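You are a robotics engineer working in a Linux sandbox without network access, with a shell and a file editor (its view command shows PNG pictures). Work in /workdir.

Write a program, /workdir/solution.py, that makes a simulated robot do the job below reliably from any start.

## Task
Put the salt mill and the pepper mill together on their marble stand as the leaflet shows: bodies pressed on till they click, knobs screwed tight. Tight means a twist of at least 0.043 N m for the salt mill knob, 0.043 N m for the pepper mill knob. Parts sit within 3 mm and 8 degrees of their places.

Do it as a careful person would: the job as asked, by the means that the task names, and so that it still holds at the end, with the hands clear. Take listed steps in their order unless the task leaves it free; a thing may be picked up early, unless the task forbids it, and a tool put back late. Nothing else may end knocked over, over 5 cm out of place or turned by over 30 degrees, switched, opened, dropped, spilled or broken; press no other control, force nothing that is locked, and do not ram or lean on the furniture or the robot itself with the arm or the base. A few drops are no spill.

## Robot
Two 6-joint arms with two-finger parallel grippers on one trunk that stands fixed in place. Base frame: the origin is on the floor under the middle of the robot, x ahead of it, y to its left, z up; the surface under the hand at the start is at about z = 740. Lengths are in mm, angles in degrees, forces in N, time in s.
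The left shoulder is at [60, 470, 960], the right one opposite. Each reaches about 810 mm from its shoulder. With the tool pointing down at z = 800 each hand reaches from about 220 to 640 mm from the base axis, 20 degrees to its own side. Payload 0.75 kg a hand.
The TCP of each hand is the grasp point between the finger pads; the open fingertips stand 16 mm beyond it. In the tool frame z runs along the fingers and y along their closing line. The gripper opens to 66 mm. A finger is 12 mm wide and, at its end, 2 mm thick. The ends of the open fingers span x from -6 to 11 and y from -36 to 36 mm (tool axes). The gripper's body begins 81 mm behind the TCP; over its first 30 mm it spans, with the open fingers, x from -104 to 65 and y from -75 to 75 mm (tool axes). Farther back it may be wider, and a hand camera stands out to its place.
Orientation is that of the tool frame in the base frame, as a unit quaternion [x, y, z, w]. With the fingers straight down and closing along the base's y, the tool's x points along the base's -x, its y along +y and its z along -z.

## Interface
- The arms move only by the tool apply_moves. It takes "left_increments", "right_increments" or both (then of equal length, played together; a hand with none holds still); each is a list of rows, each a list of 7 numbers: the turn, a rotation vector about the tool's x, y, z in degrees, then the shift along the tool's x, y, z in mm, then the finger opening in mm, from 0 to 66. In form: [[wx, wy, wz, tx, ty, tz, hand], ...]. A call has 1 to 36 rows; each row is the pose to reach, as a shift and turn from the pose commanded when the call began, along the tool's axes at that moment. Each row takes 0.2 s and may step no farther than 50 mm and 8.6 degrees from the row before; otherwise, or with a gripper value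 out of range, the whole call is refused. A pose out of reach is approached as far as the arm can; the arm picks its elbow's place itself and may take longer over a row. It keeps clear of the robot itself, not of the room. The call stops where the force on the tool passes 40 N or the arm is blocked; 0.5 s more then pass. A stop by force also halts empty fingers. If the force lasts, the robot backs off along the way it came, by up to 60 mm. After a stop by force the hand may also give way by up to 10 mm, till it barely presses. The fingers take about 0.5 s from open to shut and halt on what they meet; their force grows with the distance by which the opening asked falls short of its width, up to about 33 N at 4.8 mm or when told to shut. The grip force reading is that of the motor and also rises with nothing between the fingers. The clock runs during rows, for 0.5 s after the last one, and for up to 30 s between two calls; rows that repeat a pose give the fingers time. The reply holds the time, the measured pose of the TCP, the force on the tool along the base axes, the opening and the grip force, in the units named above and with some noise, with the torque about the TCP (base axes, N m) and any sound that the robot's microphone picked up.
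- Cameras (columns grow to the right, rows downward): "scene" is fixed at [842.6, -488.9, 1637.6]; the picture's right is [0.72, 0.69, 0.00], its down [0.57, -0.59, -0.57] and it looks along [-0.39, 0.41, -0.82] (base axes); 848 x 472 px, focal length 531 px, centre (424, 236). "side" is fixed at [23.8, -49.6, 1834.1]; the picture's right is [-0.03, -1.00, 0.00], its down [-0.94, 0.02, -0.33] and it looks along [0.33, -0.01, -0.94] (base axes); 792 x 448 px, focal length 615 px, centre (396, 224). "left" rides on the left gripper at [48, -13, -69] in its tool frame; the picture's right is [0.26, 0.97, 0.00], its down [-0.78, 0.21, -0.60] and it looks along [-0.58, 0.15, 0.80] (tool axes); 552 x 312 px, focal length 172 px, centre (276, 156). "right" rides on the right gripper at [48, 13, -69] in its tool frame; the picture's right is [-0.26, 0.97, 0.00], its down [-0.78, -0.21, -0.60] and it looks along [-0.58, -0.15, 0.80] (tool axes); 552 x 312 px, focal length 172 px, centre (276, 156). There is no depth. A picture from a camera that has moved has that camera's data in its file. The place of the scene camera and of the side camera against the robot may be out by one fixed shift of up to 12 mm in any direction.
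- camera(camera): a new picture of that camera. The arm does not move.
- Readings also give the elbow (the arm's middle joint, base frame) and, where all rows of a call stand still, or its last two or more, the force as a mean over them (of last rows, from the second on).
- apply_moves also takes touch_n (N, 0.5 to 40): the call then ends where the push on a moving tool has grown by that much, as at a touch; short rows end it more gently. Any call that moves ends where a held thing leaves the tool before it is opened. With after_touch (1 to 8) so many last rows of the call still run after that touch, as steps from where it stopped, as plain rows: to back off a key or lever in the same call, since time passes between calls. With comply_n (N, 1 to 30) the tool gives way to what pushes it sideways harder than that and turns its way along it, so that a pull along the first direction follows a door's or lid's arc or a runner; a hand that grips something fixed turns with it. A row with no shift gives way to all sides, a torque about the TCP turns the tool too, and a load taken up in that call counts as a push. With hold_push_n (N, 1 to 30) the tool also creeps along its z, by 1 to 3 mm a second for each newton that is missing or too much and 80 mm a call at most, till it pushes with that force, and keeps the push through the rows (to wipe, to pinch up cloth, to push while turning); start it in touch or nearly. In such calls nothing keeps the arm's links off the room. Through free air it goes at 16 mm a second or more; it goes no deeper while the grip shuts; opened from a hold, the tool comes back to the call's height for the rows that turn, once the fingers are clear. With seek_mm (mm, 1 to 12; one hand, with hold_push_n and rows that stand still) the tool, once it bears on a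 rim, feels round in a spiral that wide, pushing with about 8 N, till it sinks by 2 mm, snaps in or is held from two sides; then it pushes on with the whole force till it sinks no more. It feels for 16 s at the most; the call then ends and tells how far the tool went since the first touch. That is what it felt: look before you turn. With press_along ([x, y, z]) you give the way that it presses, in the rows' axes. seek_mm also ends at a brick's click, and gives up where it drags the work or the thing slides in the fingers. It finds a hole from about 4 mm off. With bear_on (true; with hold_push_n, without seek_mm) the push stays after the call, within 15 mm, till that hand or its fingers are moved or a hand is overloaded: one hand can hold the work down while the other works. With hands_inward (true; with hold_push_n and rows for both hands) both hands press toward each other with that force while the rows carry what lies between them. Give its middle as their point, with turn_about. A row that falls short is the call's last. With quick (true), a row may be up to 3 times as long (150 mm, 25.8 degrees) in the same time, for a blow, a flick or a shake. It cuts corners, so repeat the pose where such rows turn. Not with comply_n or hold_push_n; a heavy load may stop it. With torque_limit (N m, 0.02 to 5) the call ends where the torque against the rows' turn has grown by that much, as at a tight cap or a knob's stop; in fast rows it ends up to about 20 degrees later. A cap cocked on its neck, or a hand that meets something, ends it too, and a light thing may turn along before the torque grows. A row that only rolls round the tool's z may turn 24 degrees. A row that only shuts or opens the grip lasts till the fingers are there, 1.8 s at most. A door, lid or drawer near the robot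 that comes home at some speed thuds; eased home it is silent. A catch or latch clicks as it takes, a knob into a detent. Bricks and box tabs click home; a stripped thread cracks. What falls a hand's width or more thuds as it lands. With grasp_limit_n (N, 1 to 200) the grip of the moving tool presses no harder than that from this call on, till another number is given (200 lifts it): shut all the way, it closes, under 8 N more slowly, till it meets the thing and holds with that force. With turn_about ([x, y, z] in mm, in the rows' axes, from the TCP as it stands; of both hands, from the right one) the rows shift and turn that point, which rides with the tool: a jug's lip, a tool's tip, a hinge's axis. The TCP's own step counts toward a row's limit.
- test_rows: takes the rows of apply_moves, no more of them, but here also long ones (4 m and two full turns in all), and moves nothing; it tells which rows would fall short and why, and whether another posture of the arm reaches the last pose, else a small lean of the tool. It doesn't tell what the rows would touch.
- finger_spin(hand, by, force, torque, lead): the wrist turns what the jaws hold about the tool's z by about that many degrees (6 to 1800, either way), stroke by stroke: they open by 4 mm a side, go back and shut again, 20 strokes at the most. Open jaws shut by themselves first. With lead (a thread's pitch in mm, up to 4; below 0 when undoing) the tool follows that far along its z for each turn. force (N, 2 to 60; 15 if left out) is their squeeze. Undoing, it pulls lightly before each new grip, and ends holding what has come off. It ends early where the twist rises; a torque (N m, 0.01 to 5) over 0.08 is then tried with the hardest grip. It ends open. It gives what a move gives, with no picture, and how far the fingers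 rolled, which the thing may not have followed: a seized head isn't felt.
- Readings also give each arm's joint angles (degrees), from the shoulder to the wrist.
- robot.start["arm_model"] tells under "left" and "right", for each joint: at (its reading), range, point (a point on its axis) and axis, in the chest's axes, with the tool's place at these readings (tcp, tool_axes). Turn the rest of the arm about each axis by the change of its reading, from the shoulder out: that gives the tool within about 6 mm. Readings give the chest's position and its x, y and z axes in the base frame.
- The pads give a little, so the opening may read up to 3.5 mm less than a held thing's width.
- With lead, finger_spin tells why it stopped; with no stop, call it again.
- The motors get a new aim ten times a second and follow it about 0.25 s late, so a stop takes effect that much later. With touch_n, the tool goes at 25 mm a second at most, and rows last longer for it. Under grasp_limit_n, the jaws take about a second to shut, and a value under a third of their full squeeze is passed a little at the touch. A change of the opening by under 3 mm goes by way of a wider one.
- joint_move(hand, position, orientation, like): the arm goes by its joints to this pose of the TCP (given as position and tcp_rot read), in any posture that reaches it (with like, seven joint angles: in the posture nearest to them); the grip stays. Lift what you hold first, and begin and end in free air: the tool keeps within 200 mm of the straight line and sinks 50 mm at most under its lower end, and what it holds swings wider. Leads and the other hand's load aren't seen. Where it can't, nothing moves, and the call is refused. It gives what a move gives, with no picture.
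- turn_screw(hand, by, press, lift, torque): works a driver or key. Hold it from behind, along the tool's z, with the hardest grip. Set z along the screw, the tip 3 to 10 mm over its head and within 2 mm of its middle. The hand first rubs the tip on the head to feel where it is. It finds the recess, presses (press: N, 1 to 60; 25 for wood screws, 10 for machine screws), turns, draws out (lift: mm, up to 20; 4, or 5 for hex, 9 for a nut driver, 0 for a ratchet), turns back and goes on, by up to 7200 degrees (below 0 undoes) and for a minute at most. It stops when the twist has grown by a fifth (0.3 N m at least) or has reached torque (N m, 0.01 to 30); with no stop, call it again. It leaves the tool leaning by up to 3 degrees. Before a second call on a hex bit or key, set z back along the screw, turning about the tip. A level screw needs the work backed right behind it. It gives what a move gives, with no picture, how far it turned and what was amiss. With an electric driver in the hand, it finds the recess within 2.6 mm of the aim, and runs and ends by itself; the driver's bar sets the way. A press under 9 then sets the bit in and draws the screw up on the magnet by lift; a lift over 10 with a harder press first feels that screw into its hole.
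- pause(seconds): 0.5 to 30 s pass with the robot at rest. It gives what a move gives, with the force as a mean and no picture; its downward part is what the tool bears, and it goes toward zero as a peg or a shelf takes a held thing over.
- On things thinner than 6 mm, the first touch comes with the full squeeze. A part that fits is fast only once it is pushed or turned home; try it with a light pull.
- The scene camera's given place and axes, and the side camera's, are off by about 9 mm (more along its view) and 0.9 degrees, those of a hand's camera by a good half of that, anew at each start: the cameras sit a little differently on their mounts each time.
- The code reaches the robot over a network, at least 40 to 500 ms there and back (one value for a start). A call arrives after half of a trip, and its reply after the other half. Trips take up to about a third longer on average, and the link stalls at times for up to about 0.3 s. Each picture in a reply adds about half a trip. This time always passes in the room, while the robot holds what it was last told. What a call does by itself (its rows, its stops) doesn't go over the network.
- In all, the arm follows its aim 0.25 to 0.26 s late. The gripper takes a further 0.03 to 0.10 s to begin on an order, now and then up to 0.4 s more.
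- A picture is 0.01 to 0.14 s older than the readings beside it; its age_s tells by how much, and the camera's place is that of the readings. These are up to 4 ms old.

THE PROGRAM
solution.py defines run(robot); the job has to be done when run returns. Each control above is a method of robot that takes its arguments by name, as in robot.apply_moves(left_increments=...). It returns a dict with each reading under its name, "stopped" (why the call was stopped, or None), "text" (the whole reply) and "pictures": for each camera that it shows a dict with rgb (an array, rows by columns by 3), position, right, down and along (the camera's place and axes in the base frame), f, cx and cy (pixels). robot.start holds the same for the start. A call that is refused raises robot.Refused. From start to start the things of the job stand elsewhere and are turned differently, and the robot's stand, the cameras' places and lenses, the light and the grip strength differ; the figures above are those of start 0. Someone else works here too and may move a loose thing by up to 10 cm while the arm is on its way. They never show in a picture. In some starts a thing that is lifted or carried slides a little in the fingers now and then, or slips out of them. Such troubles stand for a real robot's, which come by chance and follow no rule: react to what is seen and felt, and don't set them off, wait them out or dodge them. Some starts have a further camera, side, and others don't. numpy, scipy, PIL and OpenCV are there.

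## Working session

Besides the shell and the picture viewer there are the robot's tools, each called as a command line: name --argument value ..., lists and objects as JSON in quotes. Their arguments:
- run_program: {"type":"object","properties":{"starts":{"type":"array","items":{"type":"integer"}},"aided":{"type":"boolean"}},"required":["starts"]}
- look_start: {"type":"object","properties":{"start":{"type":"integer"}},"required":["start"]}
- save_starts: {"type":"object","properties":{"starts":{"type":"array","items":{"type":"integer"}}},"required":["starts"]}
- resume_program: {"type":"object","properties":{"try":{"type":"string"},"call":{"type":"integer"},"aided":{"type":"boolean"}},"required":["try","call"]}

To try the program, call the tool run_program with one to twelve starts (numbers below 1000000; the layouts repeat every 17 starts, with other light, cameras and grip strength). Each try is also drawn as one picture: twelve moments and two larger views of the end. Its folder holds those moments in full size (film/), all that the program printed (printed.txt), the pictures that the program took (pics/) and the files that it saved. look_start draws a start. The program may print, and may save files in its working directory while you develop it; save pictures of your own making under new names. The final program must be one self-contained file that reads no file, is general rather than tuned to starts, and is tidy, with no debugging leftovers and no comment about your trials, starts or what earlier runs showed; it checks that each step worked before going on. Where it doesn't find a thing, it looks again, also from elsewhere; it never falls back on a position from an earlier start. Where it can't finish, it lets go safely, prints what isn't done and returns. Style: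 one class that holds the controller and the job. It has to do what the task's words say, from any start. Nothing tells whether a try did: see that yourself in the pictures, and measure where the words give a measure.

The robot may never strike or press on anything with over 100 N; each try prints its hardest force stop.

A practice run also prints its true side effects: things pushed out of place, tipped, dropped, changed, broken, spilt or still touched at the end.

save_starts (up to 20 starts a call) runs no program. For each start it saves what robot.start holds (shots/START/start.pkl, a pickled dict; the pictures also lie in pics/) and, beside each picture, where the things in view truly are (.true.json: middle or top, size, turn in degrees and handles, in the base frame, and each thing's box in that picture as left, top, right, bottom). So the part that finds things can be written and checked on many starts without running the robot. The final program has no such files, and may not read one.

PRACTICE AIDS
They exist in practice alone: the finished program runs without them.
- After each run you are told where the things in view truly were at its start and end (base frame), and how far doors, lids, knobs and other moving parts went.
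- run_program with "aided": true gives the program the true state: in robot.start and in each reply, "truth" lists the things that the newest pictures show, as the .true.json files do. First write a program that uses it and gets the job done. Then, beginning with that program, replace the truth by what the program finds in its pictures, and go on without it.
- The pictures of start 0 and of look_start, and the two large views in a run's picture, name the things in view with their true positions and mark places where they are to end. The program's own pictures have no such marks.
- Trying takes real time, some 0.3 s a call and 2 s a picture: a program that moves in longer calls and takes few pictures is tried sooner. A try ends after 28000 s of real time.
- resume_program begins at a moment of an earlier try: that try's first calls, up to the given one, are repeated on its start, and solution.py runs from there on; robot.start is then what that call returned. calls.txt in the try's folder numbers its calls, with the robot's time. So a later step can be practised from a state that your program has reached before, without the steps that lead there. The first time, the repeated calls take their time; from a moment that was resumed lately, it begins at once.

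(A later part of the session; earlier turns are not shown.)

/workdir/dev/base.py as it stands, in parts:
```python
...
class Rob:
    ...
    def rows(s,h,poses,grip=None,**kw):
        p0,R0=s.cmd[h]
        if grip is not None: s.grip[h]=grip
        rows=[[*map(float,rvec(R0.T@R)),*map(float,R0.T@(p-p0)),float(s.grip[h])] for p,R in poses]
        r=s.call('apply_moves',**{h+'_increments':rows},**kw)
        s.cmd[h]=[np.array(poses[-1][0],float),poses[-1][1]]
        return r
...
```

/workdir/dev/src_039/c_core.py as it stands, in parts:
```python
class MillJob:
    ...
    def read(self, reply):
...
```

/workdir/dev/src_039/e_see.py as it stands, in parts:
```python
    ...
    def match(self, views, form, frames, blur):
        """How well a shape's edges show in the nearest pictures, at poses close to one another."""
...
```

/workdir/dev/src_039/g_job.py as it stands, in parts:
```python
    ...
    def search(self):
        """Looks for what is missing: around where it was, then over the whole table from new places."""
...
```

View /workdir/v/a.png

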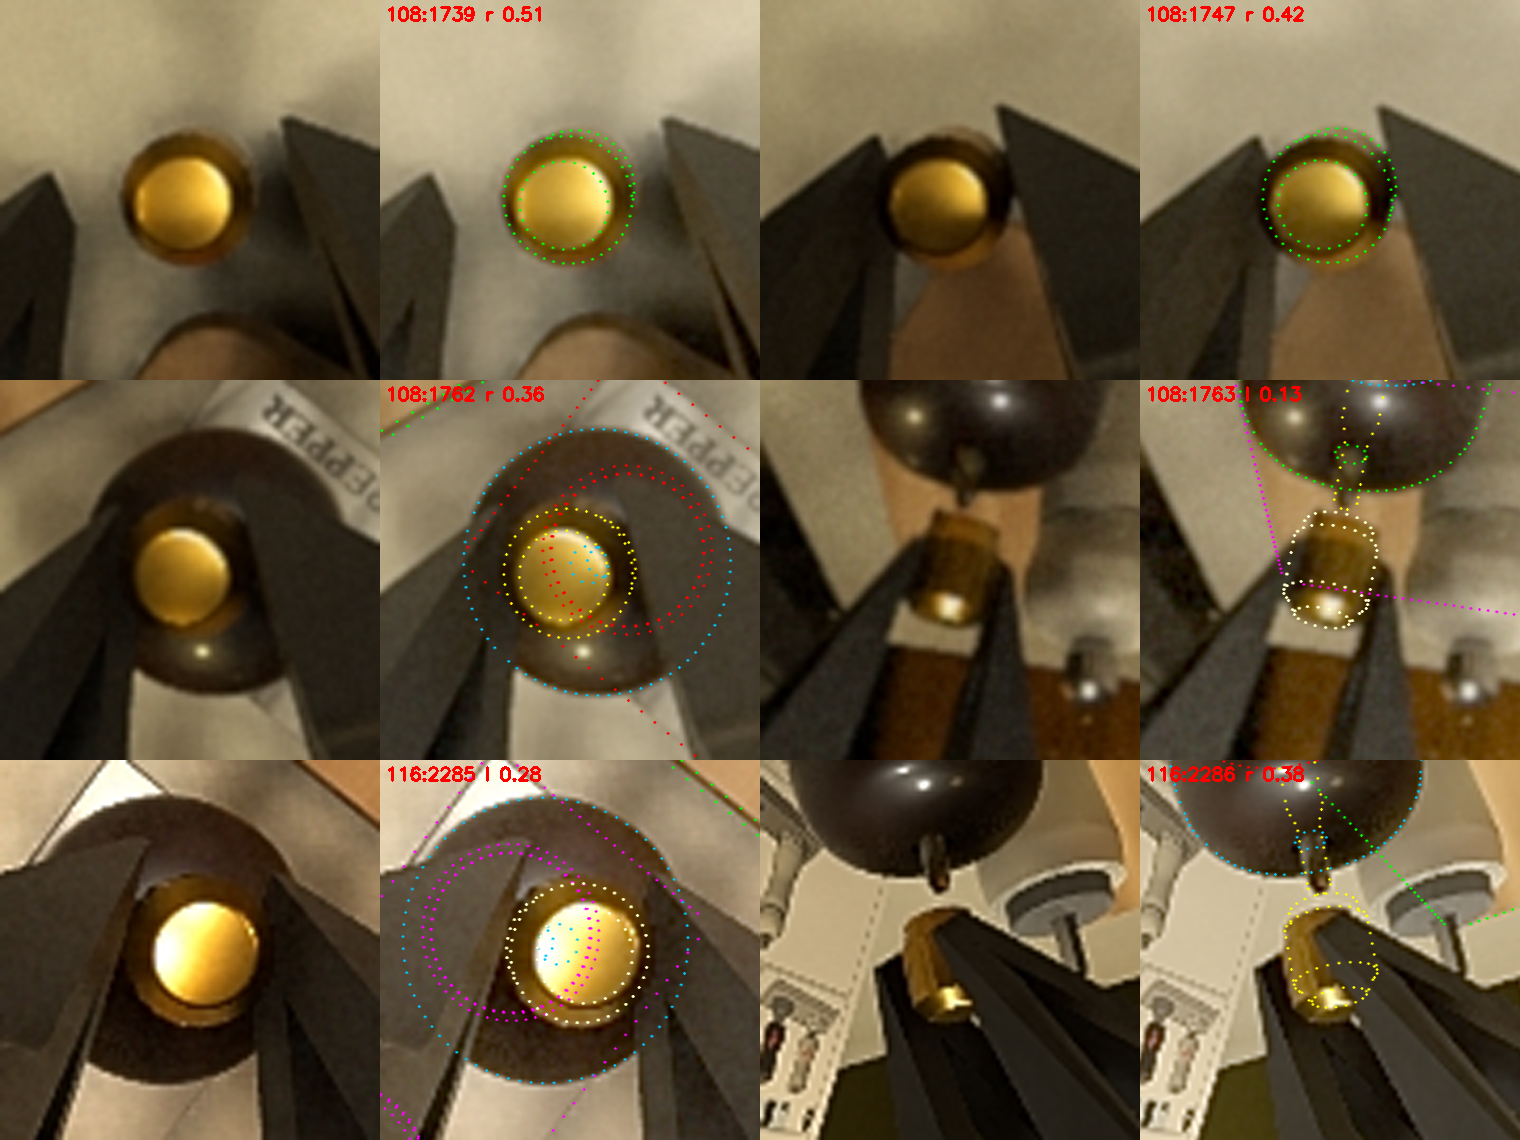

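```bash
cd /workdir/dev; cat > t54.py <<'E'
import glob,re,sys,collections
kind=sys.argv[1]; rows=[]
for f in sorted(glob.glob('/workdir/runs/03[6-9]*/trace.txt')+glob.glob('/workdir/runs/04*/trace.txt')):
    run=f.split('/')[-2]; run=run[2]+':'+run[9:]; cur=None; tilt=None
    L=open(f).read().splitlines()
    for i,l in enumerate(L):
        m=re.search(r'plan (\w) t(-?\d+)',l)
        if m: tilt=int(m[2])
        m=re.match(r' *\d+ +insert \w+ ([SP])'+kind,l)
        if m: cur=dict(run=run,mill=m[1],tilt=tilt,n=0,h=None,bad='',c0=int(l[:4]))
        elif cur:
            cur['n']+=len(re.findall(r'>149\.0:|>15[23]\.\d:1(?:5[7-9]|6)\S* [lr]',l)[:1])
            hs=re.findall(r'>[\d.]+:([\d.]+)|\] h([\d.]+)',l)
            if hs: cur['h']=float(hs[-1][0] or hs[-1][1])
            if 'thud' in l: cur['bad']+='T'
            if '!!' in l: cur['bad']+='!'
            if re.match(r' *\d+ +(inspect|!!)',l): cur['calls']=int(l[:4])-cur['c0']; rows.append(cur); cur=None
for mill in 'SP':
    for lo,hi in((-99,-1),(0,99)):
        print(mill,lo,' '.join('%s/t%d/n%d/h%s%s'%(r['run'],r['tilt'],r['n'],r['h'],r['bad']) for r in rows if r['mill']==mill and lo<=r['tilt']<=hi))
E
python t54.py knob; cat /tmp/sa?.txt
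```

```text
S -99 6:2/t-25/n15/h158.0! 6:8/t-25/n15/h154.1 7:2/t-25/n1/h151.8 7:4/t-25/n1/h151.9 7:8/t-35/n1/h152.4 8:39/t-35/n1/h151.9 8:40/t-25/n2/h153.3 8:41/t-25/n1/h153.0 8:42/t-25/n1/h154.3 8:43/t-25/n1/h151.4 8:48/t-25/n3/h154.7T 9:103/t-35/n1/h153.8 9:105/t-35/n1/h152.0 9:109/t-25/n1/h152.4 9:111/t-25/n2/h154.5 9:113/t-25/n1/h153.0 9:114/t-25/n2/h152.7 9:115/t-35/n1/h152.7
S 0 6:10/t30/n1/h151.9 6:13/t30/n1/h152.7 7:10/t30/n1/h151.0 8:34/t40/n1/h152.9 8:37/t50/n1/h151.5 8:39/t40/n1/h149.5 8:47/t30/n1/h153.0 8:49/t15/n1/h153.0 9:107/t40/n1/h151.5 9:108/t30/n1/h153.9
P -99 6:13/t-25/n5/h153.3 6:8/t-35/n2/h152.7 7:4/t-35/n1/h154.2 8:34/t-25/n1/h151.4 8:40/t-25/n1/h153.2T 8:42/t-35/n1/h154.0 8:47/t-25/n1/h153.8 8:49/t-35/n1/h151.2 9:108/t-25/n9/h149.5T 9:108/t-25/n1/h154.7T 9:113/t-25/n1/h150.1 9:115/t-25/n1/h152.7 9:116/t-25/n1/h154.5T
P 0 7:10/t15/n1/h151.9 7:2/t15/n1/h153.1 8:35/t40/n3/h152.1 8:37/t15/n1/h153.3 8:39/t50/n1/h152.3 8:41/t45/n1/h152.0 8:43/t35/n1/h153.4 9:103/t40/n1/h153.2 9:105/t15/n1/h153.2 9:107/t50/n6/h153.7 9:109/t45/n1/h152.8 9:111/t35/n1/h152.9 9:114/t15/n1/h153.7 9:116/t40/n1/h148.7TT
```

```bash
cd /workdir/dev; ps aux | grep -c snapall; cat /tmp/sa1.txt /tmp/sa2.txt | tail; ls snap | wc -l; wc -l src/*
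```

```text
3
20
   210 src/a_geom.py
   490 src/b_shape.py
   138 src/c_core.py
   134 src/d_move.py
   467 src/e_see.py
   257 src/f_plan.py
   585 src/g_job.py
  2281 total
```

```bash
cd /workdir/dev; cat src/g_job*
```

```text
    # ------------------------------------------------------------ taking stock

    def withdraw(self, arm):
        """Takes a hand out from among the things, by the way that was planned for it."""
        way, arm.way_out = arm.way_out, []
        if way:
            self.relax(arm)
            if not arm.held and arm.opening < arm.span:
                self.grip(arm, arm.span)
            self.glide(arm, *way, pace=12.0, free=False)

    def park(self, *arms):
        for arm in arms:
            self.withdraw(arm)
        for arm in arms:
            if np.abs(arm.joints - self.parked(arm)).max() > 6:
                self.travel(arm, self.parked(arm))

    def survey(self, jitter=0.0, near=None):
        """Pictures of the table, or of what lies near some places, by the free hands and from above everything."""
        self.park(*self.arms)
        self.floor, views = ABOVE_ALL, []
        try:
            for arm, mirror in zip(self.arms, (1, -1)):
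                outlooks = OUTLOOKS + jitter * self.random.uniform(-1, 1, OUTLOOKS.shape) * [25, 40, 20, 5]
                for x, y, heading, tilt in outlooks * [1, mirror, mirror, 1]:
                    joints, awkward = self.joints_for(arm, pose([x, y, ABOVE_ALL + 35], pointing(heading, tilt)), 1)
                    wanted = near is None or norm(near - [x + 40, y]).min() < 260
                    if wanted and np.isfinite(awkward) and not arm.held:
                        self.grip(arm, 66)
                        self.travel(arm, joints)
                        views.append(self.picture(arm))
                self.park(arm)
        finally:
            self.floor = TABLE
        return views

    def close_looks(self, part, slant):
        """Pictures of a part from two sides, each placed by the sure things in it, and with the part's match."""
        point, views = apply(self.frame(part), part.form.middle), []
        near, far = sorted(self.arms, key=lambda arm: norm(SHOULDERS[arm.side] - point))
        for arm in (near, far, near, far):
            joints = None if len(views) == 2 or arm.held else self.plan_view(
                arm, point, viewing_distance(part), slant, [view.camera[:3, 3] - point for view in views])
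            if joints is not None:
                self.park(self.other(arm))
                self.travel(arm, joints)
                views.append(self.picture(arm))
                self.get_bearings(views[-1], part)
        self.park(*self.arms)
        return views

    def get_bearings(self, view, part):
        """Fits the sure things near a camera to its picture, the nearest first, and then a part."""
        def distance(thing):
            return norm(apply(self.frame(thing), thing.form.middle) - view.camera[:3, 3])

        for thing in sorted(self.things, key=distance):
            if thing is not part and thing.kind not in ("leaflet", *FITTINGS) and distance(thing) < 330:
                if not self.doubtful(thing):
                    self.track(view, thing)
        view.match = self.track(view, part) or 0
        view.camera = self.frame(view.arm.camera)

    def doubtful(self, thing):
        faint = thing.merit < 0.33 and thing.kind != "shaft"
        return thing.kind in PARTS and not thing.fitted and (faint or lean(self.frame(thing)) > 3)

    def identify(self, views):
        """Finds the missing things in some pictures; parts that are not plain to see there get a closer look."""
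        looked_at = [np.zeros(3)]
        for rounds_left in (3, 2, 1, 0):
            doubtful = list(filter(self.doubtful, self.find_things(views)))
            fresh = [part for part in doubtful if norm(looked_at - self.frame(part)[:3, 3]).min() > 40]
            if not fresh or not rounds_left:
                return
            for part in fresh:
                looked_at.append(self.frame(part)[:3, 3])
                looks = self.close_looks(part, 40)
                if looks and max(view.match for view in looks) < PRESENT:
                    self.misses.append((part.kind, self.frame(part)[:3, 3]))
                views += looks
            for part in doubtful:
                self.lose(part)

    def search(self):
        """Looks for what is missing: around where it was, then over the whole table from new places."""
        places = [self.frame(thing)[:2, 3] for thing in self.lost if not thing.parent]
        for near in [np.array(places)] * bool(places) + [None, None]:
            views = self.survey(near is None, near) if self.missing() else []
            if views:
                self.identify(views)
        self.given_up = [name for name in self.given_up + self.missing() if name in self.missing()]

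    def take_stock(self):
        views = self.survey()
        if not self.all_of("board"):
            self.calibrate(views)
        self.identify(views)

    def locate(self, kind, mill):
        """A part that is needed now, with the stand and all other things in their known places."""
        needed = [(kind, mill), ("stand", None)]
        if any(self.given_up.count(name) < (3 if name in needed else 1) for name in self.missing()):
            self.search()
        for name in needed:
            if not self.thing(*name):
                raise RuntimeError(f"the {name[0]} is not to be found")
        return self.thing(kind, mill)

    # ------------------------------------------------------------ picking

    def around(self, place, reach):
        """The loose parts near a place, the nearest first."""
        def distance(thing):
            return norm((self.frame(thing)[:3, 3] - place)[:2])

        loose = [thing for thing in self.things if thing.kind in PARTS and not thing.parent]
        return sorted((thing for thing in loose if distance(thing) < reach), key=distance)

    def check_presence(self, thing, match, least):
        """Fails if a thing shows too faintly. Where it has been found again after that, the fingers decide."""
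        place = self.frame(thing)[:3, 3]
        if match is not None and match < least and all(norm(place - earlier) > 15 for earlier in self.alarms):
            self.alarms.append(place)
            self.lose(thing)
            raise RuntimeError(f"the {thing.kind} is not where it was")

    def confirm(self, arm, part):
        """Looks at a part and at those of its neighbours that are in full view; fails if one of them has gone."""
        view, place = self.picture(arm), self.frame(part)[:3, 3]
        self.check_presence(part, self.track(view, part), 0.1 if part.form.coiled else 0.14)
        for other in self.around(place, 160):
            if other is not part:
                edges = edges_of(view, other.form, invert(view.camera) @ self.frame(other))
                in_view = self.showing(view, other) > 0.7 * len(edges.own) and not other.form.coiled
                self.check_presence(other, self.track(view, other), GONE * in_view)

    def reach(self, arm, part, hold, opening, *others):
        """Brings open fingers round a part, in a pose given in the part's axes, looking on the way."""
        arm.span, arm.way_out = opening, [self.frame(arm.tool)]
        for way in (30, 5):
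            self.glide(arm, backed(self.frame(part) @ hold, way), pace=12.0)
            view = self.picture(arm)
            matches = [self.track(view, thing) for thing in (part, *others)]
            self.check_presence(part, matches[0], GONE * (not part.fitted))
        self.settle(arm, self.frame(part) @ hold)

    def settle(self, arm, goal):
        """Brings the fingertips to a near pose."""
        for _ in range(4):
            tool = self.frame(arm.tool)
            if norm((goal - tool)[:3, 3]) > 0.7 or norm(turn_of(goal[:3, :3] @ tool[:3, :3].T)) > 1.5:
                self.nudge(arm, tool, goal, (0.4, 0.5, 1, 1))

    def pinch(self, arm, part, force, endwise=False):
        """Shuts the fingers; fails unless they meet something as wide as the part."""
        width = part.form.height if endwise else PARTS[part.kind].width
        self.grip(arm, 0, force)
        if abs(arm.width - width) > max(4, 0.11 * width):
            if part.fitted and (part.kind != "knob" or arm.width > width):
                raise RuntimeError(f"the fingers have missed the {part.kind}")
            self.has_fallen = True
            self.miss(part, "is not between the fingers")

    def loosen(self, part, slack):
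        """A held part may have slid or swivelled between the pads by about this much, the small knob by less."""
        slide = 0.35 if part.kind == "knob" else 1
        self.doubt(part, slack * np.array([slide, 0.2, slide, 0.5, 1.5, 0.5]), invert(part.local) @ PINCH)

    def pick(self, part, plan):
        """Takes a part up."""
        arm, height = plan.arm, part.form.height / 2 if plan.endwise else PARTS[part.kind].hold
        self.grip(arm, plan.opening)
        self.travel(arm, plan.joints)
        self.unsettle(part, 1.5, 0 if part.confirmed else 3 if part.kind == "shaft" else 10)
        self.confirm(arm, part)
        frame, allowed, part.confirmed = self.frame(part), plan.pick_cost + (30 if part.confirmed else 10), True
        lift, bend = self.lift_for(frame), np.sign(arm.joints[4:5])
        if self.rate_picks(arm, frame[None] @ plan.hold, bend, plan.opening, lift)[1][0] > allowed:
            raise RuntimeError(f"the {part.kind} has to be taken another way")
        self.reach(arm, part, plan.hold, plan.opening)
        self.pinch(arm, part, 8 if part.form.coiled else 25, plan.endwise)
        self.attach(part, arm.tool)
        arm.held, part.fitted, part.handled, self.has_fallen = part, False, True, False
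        axis, pinched = part.local[:3, 2], apply(part.local, UP * height)
        axes = turn(np.cross(axis, unit(axis * ([0, 1, 0] if plan.endwise else [1, 0, 1]))) / RAD) @ part.local[:3, :3]
        part.local = pose(pinched * [1, 0, 1] - height * axes[:, 2], axes)
        arm.way_out = [shifted(self.frame(arm.tool), UP * way) for way in (8, lift)]
        self.withdraw(arm)
        self.loosen(part, 2.0)
        self.track(self.picture(arm), part)

    # ------------------------------------------------------------ putting

    def plan_put(self, arm, goal, rise):
        """The postures by which a hand can lower what it holds onto a goal, and then leave it."""
        puts = self.plan_puts(arm, arm.held, invert(arm.held.local)[None], goal, rise)
        if not np.isfinite(puts.cost.min()):
            raise RuntimeError(f"the {arm.held.kind} cannot be put down as it is held")
        return puts.joints[puts.cost.argmin()]

    def let_go(self, arm, parent=None):
        """Opens the fingers and leaves the part that they held."""
        part, arm.held = arm.held, None
        self.attach(part, parent)
        arm.span, arm.way_out = opening_for(part.kind), retreat_from(self.frame(arm.tool))
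        self.withdraw(arm)

    def set_down(self, arm, goal):
        """Puts what a hand holds in a resting pose on a free spot."""
        part = arm.held
        self.travel(arm, self.plan_put(arm, goal, HOVER)[0])
        self.loosen(part, 1.5)
        self.track(self.picture(arm), part)
        frame = self.frame(part)
        goal = pose(goal[:3, 3], turn(np.cross(frame[:3, 2], goal[:3, 2]) / RAD) @ frame[:3, :3])
        arm.way_out = [self.frame(arm.tool)]
        self.glide(arm, shifted(goal, 6 * UP) @ invert(part.local), pace=10.0)
        for height in (2, -2.5):
            self.nudge(arm, self.frame(part), shifted(goal, height * UP), (1, 0.5, 1, 3), free=False)
        self.let_go(arm)
        self.reset(part, None, pose([*self.frame(part)[:2, 3], goal[2, 3]], goal[:3, :3]), [1, 1, 1, 0.5, 0.5, 0])
        self.unsettle(part, 1.5, 10)
        self.confirm(arm, part)

    def relay(self, part):
        """Moves a part to a free spot from which it can be taken to its mill, or else moves a neighbour away."""
        place = self.frame(part)[:3, 3]
        for thing in [part] + [other for other in self.around(place, 100) if other is not part]:
            plan = self.plan_relay(thing)
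            if np.isfinite(plan.cost):
                self.pick(thing, plan)
                self.set_down(plan.arm, plan.stop)
                self.park(*self.arms)
                return
        self.miss(part, "cannot be brought to its place")

    def on_axis(self, mill, guide, height):
        """The point of a mill's axis at a height above the stand, going by the stand or by one of the parts."""
        if guide == "stand":
            return apply(self.frame(self.thing(guide)), SEATS[mill] + UP * height)
        if not self.thing(guide, mill):
            raise RuntimeError(f"the {guide} is not in its place")
        return apply(self.frame(self.thing(guide, mill)), UP * (height - PARTS[guide].rest))

    def destination(self, part):
        """Where the fingers let a part go, and how far above that its way down begins."""
        spec = PARTS[part.kind]
        return pose(self.on_axis(part.mill, "stand", spec.release)), spec.gates[0][0] + HOVER - spec.release

    def offset(self, part, guide):
        """How far a part's bottom is beside its mill's axis, and how high above the stand."""
        bottom = self.frame(part)[:3, 3]
        height = bottom[2] - self.on_axis(part.mill, guide, 0)[2]
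        return (bottom - self.on_axis(part.mill, guide, height))[:2], height

    def watch(self, arms, part, slack=0.3):
        """Looks at a part and at what stands of its mill, the best seen first; gives each thing's best match."""
        holders = [arm.tool for arm in self.arms if arm.held is part]
        if holders:
            self.loosen(part, slack)
        self.jostle(part.mill, 0.25)
        things = [thing for thing in self.things if thing is not part
                  and (thing.kind in ("stand", "board") or thing.mill == part.mill and thing.fitted)]
        matches = {}
        for arm in arms:
            view = self.picture(arm)
            for thing in sorted(things, key=lambda thing: -self.showing(view, thing)) + [part]:
                match = self.track(view, thing, least=0.4 if thing.kind == "board" else 0.22)
                if thing is part and holders and match is not None and match < 0.3:
                    match = max(match, self.recapture(view, part, [part] + holders))
                if match is not None:
                    matches[thing.kind] = max(match, matches.get(thing.kind, 0))
        return matches

    def steer(self, arm, part, guide, height, aside=(0, 0), free=True):
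        """Takes a held part, upright, to a near height on its mill's axis."""
        frame = self.frame(part)
        goal = pose(self.on_axis(part.mill, guide, height) + [*aside, 0], upright(frame) @ frame[:3, :3])
        self.nudge(arm, frame, goal, (0.3, 0.8, 0.7, 3), free)

    def descend(self, arm, part, guide, bottom, step, aside=(0, 0), free=False):
        """Lowers a held part along its mill's axis, unless it is held up; gives the height that it has got to."""
        now = self.offset(part, guide)[1]
< truncated lines 286-296 >
... height, aside)
            self.watch(arms, part)
            beside, now = self.offset(part, guide)
            if norm(beside - aside) < slack and abs(now - height) < 3 and lean(self.frame(part)) < 0.5 + slack:
                return

    def thread(self, arms, part, gate, guide, slack):
        """Gets a held part through a gate: lines it up, pushes lightly and, if it sits on the rim, tries beside."""
        arm, release = arms[0], PARTS[part.kind].release
        for aside in slack * np.r_[np.zeros((2, 2)), headings_at(0.9, 5), np.zeros((1, 2)), headings_at(1.8, 7)]:
            self.align(arms, part, guide, gate + 4, slack, aside)
            if self.descend(arm, part, guide, max(gate - 8, release - 3), 4.5, aside) < gate - 5:
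                return
            self.watch(arms, part, 0.8)
            clicked = part.kind == "body" and self.last_sound[part.mill] == "snap"
            if clicked or self.offset(part, guide)[1] < max(gate - 3, release + 3):
                return
            self.steer(arm, part, guide, gate + 5, aside, free=False)
        raise RuntimeError(f"the {part.kind} does not go on")

    def lower(self, arms, part, guide, bottom):
        """Lowers a part that is on the shaft; where it catches, it is lined up anew."""
        for _ in range(4):
            height = self.descend(arms[0], part, guide, bottom - 1, 12)
            if height < bottom + 4.5:
                return
            self.thread(arms, part, height, guide, 1.2)
        raise RuntimeError(f"the {part.kind} does not go down")

    def twist_home(self, arms, top):
        """Turns a held top to and fro, pushing lightly, until its square hole drops over the shaft."""
        arm, rest = arms[0], PARTS["top"].rest
        self.lower(arms, top, "shaft", rest + 18)
        self.descend(arm, top, "shaft", rest + 6, 4)
        tool, angles = self.frame(arm.tool), np.arange(-90, 91, 7.5)
        pivot = pose(self.frame(top)[:3, 3])
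        tools = pivot @ pose(axes=about(2, angles)) @ invert(pivot) @ tool
        paths, bends = np.stack([tools, shifted(tools, -14 * UP)], 1), np.full(len(angles), np.sign(arm.joints[4]))
        cost = self.rate(arm, paths, bends, opening_for("top"), ignore=[top])[1]
        blocked = np.r_[-97.5, angles[(cost > cost[12] + 8) & (angles != 0)], 97.5]
        near, far = sorted([blocked[blocked < 0].max() + 7.5, blocked[blocked > 0].min() - 7.5], key=abs)
        near *= abs(far) < 90
        for start, end in ((0, near), (near, far)):
            for angle in np.linspace(start, end, round(abs(end - start) / 7.5) + 1)[1:]:
                height = self.offset(top, "shaft")[1]
                if height < rest + 10:
                    return
                turned = about(2, angle) @ tool[:3, :3] @ top.local[:3, :3]
                goal = pose(self.on_axis(top.mill, "shaft", height - 4), turned)
                self.command(arm, self.aims_for(arm, [self.joints_for(arm, goal @ invert(top.local))[0]]))

    def press(self, arm, mill):
        """Pushes a mill's body down by what a hand holds, until it clicks or well beyond the push that this takes."""
        tool, self.last_sound[mill] = self.frame(arm.tool), None
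        for depth in (4, 7, 10, 14):
            if self.last_sound[mill] != "snap":
                self.glide(arm, shifted(tool, -depth * UP), free=False)

    def post_watcher(self, arm, part, height, path):
        """Sends the other hand to look at a mill from the side; gives the arms whose cameras see it."""
        watcher, point = self.other(arm), self.on_axis(part.mill, "stand", height)
        slant = 75 if part.form.coiled else 60
        own_sight = (self.frame(arm.camera) - self.frame(arm.tool) @ PINCH)[:3, 3]
        shunned = [own_sight] + [self.frame(arm.tool)[:3, 1]] * bool(part.form.size < 20)
        joints = self.plan_view(watcher, point, viewing_distance(part), slant, shunned, path)
        if joints is None:
            return [arm]
        self.grip(watcher, 66)
        self.travel(watcher, joints)
        return [arm, watcher]

    def insert(self, arm, part):
        """Puts a held part on its mill."""
        spec, stand = PARTS[part.kind], self.thing("stand")
        if part.kind == "body":
            self.last_sound[part.mill] = "pop"
        path = self.plan_put(arm, *self.destination(part))
        self.travel(arm, path[0])
        arms = self.post_watcher(arm, part, spec.watch, path)
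        matches = self.watch(arms, part, 1.5)
        if max(matches.get(kind, 0) for kind in ("stand", "foot", "shaft") if kind != part.kind) < PRESENT:
            self.lose(stand)
            raise RuntimeError("the stand is not where it was")
        gate, guide, slack = spec.gates[0]
        self.steer(arm, part, guide, gate + 18)
        self.watch(arms, part, 0.8)
        arm.way_out = [self.frame(arm.tool)]
        self.descend(arm, part, guide, gate + 9, 15, free=True)
        self.thread(arms, part, gate, guide, slack)
        for gate, guide, slack in spec.gates[1:]:
            self.lower(arms, part, "shaft", gate + 8)
            self.thread(arms, part, gate, guide, slack)
        if part.kind == "top":
            self.twist_home(arms, part)
        if self.offset(part, guide)[1] > spec.release + 2.2:
            self.lower(arms, part, guide, spec.release)
        if self.last_sound.get(part.mill) == "pop" and part.kind in ("body", "top"):
            self.press(arm, part.mill)
        self.let_go(arm, stand)
        self.inspect(arms, part)

    def inspect(self, arms, part):
        """Checks by the pictures that a part has come to rest in its place."""
        spec, stand = PARTS[part.kind], self.thing("stand")
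        seat = SEATS[part.mill] + UP * spec.rest
        place = (part.local[:3, 3] + seat) / 2 if spec.release < spec.rest + 5 else seat
        spun = upright(part.local) @ part.local[:3, :3]
        self.reset(part, stand, pose([*place[:2], seat[2]], spun), [1, 1, 1.2, 2, 2, 0])
        self.jostle(part.mill, 0.8)
        if not self.is_there(part, [self.watch(arms, part).get(part.kind, 0) for _ in range(2)]):
            self.lose(part)
            raise RuntimeError(f"the {part.kind} is not in its place")
        self.accept(part)

    def is_there(self, part, matches):
        """Whether a part is on its mill. A knob that is not falls with a thud, and is felt for when it is screwed."""
        if part.kind == "knob":
            return not self.has_fallen
        return max(matches, default=0) > PRESENT + 0.015 * part.form.coiled

    def accept(self, part):
        """Takes in that a part is on its mill; fails if it was seen to sit wrongly and can be taken off again."""
        spec, stand = PARTS[part.kind], self.thing("stand")
        seat = SEATS[part.mill] + UP * spec.rest
        off = part.local[:3, 3] - seat
        fast = part.kind == "knob" or part.kind == "body" and self.last_sound.get(part.mill) == "snap"
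        askew = lean(part.local) > (4 if spec.rest < 5 else 8)
        if not fast and (norm(off[:2]) > 4 + 0.02 * spec.rest or abs(off[2]) > spec.play or askew):
            if np.isfinite(self.pick_cost(part, self.frame(part))):
                self.attach(part, None)
                raise RuntimeError(f"the {part.kind} does not sit right")
        part.fitted = True
        if part.kind in ("top", "knob"):
            shaft = self.thing("shaft", part.mill)
            self.take_in(part, shaft, part.form.height * (part.kind == "top"), UP * 150, [0.4, 0.4, 99])
        elif part.kind == "foot":
            self.take_in(part, stand, 0, seat, [1.2, 1.2, 0.5])
        else:
            foot = self.thing("foot", part.mill)
            self.take_in(part, foot, 0, UP * spec.rest, [0.6, 0.6, 0.5])
        if part.kind not in ("shaft", "knob"):
            self.take_in(part, stand, 100, seat + UP * 100, [1.6, 1.6, 99])

    def fell_into_place(self, kind, mill):
        """Whether a part that was lost on or above its mill turns out to be where it belongs."""
        part = next((part for part in self.lost if (part.kind, part.mill) == (kind, mill) and not part.parent), None)
        if not part or not self.thing("stand") or norm(self.offset(part, "stand")[0]) > 8:
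            return False
        self.new_thing(kind, np.eye(4), np.zeros(6), mill)
        self.reset(part, self.thing("stand"), pose(SEATS[mill] + UP * PARTS[kind].rest), [1, 1, 1.2, 2, 2, 0])
        if not self.is_there(part, [view.match for view in self.close_looks(part, 60)]):
            self.lose(part)
        elif kind != "body" or self.last_sound.get(mill) == "snap":
            self.accept(part)
        return part.fitted

    def fit(self, kind, mill):
        """One of the leaflet's steps, for one mill."""
        if self.fell_into_place(kind, mill):
            return
        for relays_left in (3, 2, 1, 0):
            part = self.locate(kind, mill)
            goal, rise = self.destination(part)
            plan = self.plan_transfer(part, self.frame(part), goal, rise)
            if kind in ("ring", "spring") and lean(self.frame(part)) > 45:
                self.turn_round(part)
                turned = self.plan_transfer(part, self.frame(part), goal, rise)
                if turned.cost < plan.cost:
                    plan = turned
                else:
                    self.turn_round(part)
            if plan.cost < AWKWARD or np.isfinite(plan.cost) and not relays_left:
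                break
            self.relay(part)
        else:
            raise RuntimeError(f"the {kind} cannot be gripped")
        self.pick(part, plan)
        self.insert(plan.arm, part)

    def hemmed_in(self):
        """The parts that no hand could get at when their turn comes, with the mills built so far."""
        parts = [self.thing(kind, mill) for kind in PARTS for mill in SEATS]
        parts = [(part, part.local) for part in parts if part and not part.parent]
        found = []
        for part, frame in parts:
            near = min(norm((frame[:3, 3] - self.on_axis(mill, "stand", 0))[:2]) for mill in SEATS) < 190
            if near and part.kind not in ("foot", "shaft") and self.pick_cost(part, frame) > 9:
                found.append(part)
            part.local = pose(self.on_axis(part.mill, "stand", PARTS[part.kind].rest))
        for part, frame in parts:
            part.local = frame
        return found

    def make_room(self, kind, mill):
        self.relay(self.locate(kind, mill))

    # ------------------------------------------------------------ screwing

    def stroke(self, plan, top, knob, gripping):
        """One turn of the hand and back again; gives the twist that was read between the two hands."""
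        arm, spec = plan.moving.arm, SCREWING[plan.moving.kind]
        tools = self.frame(top) @ plan.stroke
        self.settle(arm, tools[0])
        if gripping:
            self.pinch(arm, self.thing(plan.moving.kind, top.mill), spec.force)
            knob.turns += STROKE_STEP * (len(tools) - 1) / 360
        arm.way_out = [backed(self.frame(arm.tool), 70)]
        self.glide(arm, *shifted(tools[1:], -UP * (plan.moving.kind == "knob")), free=False)
        twist_read = spec.sense * (plan.still.arm.moment[2] - arm.moment[2])
        self.grip(arm, spec.opening)
        self.glide(arm, *tools[-2::-1])
        self.doubt(knob, [0.1, 0.1, 0.5, 0.2, 0.2, 0])
        self.watch(self.arms, knob)
        return twist_read

    def tighten(self, mill):
        """Screws a knob down in strokes against the mill's top, until it has run out of thread and resists."""
        self.locate("stand", None)
        if not self.thing("knob", mill):
            self.fit("knob", mill)
        top, knob = self.thing("top", mill), self.thing("knob", mill)
        plan = self.plan_screwing(top)
        for hand in (plan.still, plan.moving):
            self.grip(hand.arm, SCREWING[hand.kind].opening)
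            self.travel(hand.arm, hand.joints)
            self.watch([hand.arm], knob)
            self.reach(hand.arm, top, hand.hold, SCREWING[hand.kind].opening, knob)
            if hand is plan.still:
                self.pinch(hand.arm, self.thing(hand.kind, mill), SCREWING[hand.kind].force)
                self.relax(hand.arm)
        idle = np.mean([self.stroke(plan, top, knob, False) for _ in range(3)])
        twists, most = [], max(knob.turns + 3, THREAD_TURNS + 4)
        while len(twists) < 3 or knob.turns < (THREAD_TURNS if np.mean(twists[-3:]) > idle + 0.06 else most):
            twists.append(self.stroke(plan, top, knob, True))
        self.withdraw(plan.moving.arm)
        self.press(plan.still.arm, mill)
        self.park(*self.arms)
        if self.last_sound[mill] == "pop":
            raise RuntimeError(f"the {mill} body has come off its catch")
        self.doubt(knob, [0.1, 0.1, 2, 0.2, 0.2, 0])
        self.close_looks(knob, 75)
        if apply(invert(self.frame(top)), self.frame(knob)[:3, 3])[2] > top.form.height + 3.8:
            raise RuntimeError(f"the {mill} knob has not gone down")

    # ------------------------------------------------------------ the job

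    def tidy_up(self):
        """Gets the hands empty and out of the way; a part goes to the first place where it can be set down."""
        self.park(*self.arms)
        for arm in self.arms:
            for goal in self.resting_places(arm.held) if arm.held else ():
                with contextlib.suppress(RuntimeError):
                    self.set_down(arm, goal)
                self.park(arm)
                if not arm.held:
                    break

    def persist(self, name, step, *arguments, attempts=8):
        """Does a step, beginning it anew whenever it fails; tells whether it was done."""
        self.alarms = []
        for _ in range(attempts):
            try:
                self.tidy_up()
                step(*arguments)
                return True
            except (RuntimeError, self.robot.Refused) as trouble:
                print(f"{name}: {trouble}.")
        return False

    def run(self):
        steps = [(f"{mill} {kind}", self.fit, kind, mill) for kind in PARTS for mill in SEATS]
        for mill, place in zip(SEATS, (len(steps) - 1, len(steps) + 1)):
            steps.insert(place, (f"{mill} knob's tightening", self.tighten, mill))
        undone, stuck = [], set()
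        if not self.persist("Looking round", self.take_stock, attempts=3):
            stuck = set(SEATS)
        elif self.thing("stand"):
            for part in self.hemmed_in():
                self.persist("Making room", self.make_room, part.kind, part.mill, attempts=3)
        for step in steps:
            self.mill_in_work = step[-1]
            if step[-1] in stuck or not self.persist(*step):
                stuck.add(step[-1])
                undone.append(step[0])
        self.persist("Clearing the hands", self.tidy_up, attempts=3)
        print("Not done: " + ", ".join(undone) + "." if undone else "Both mills are together, their knobs tight.")


def run(robot):
    MillJob(robot).run()
```

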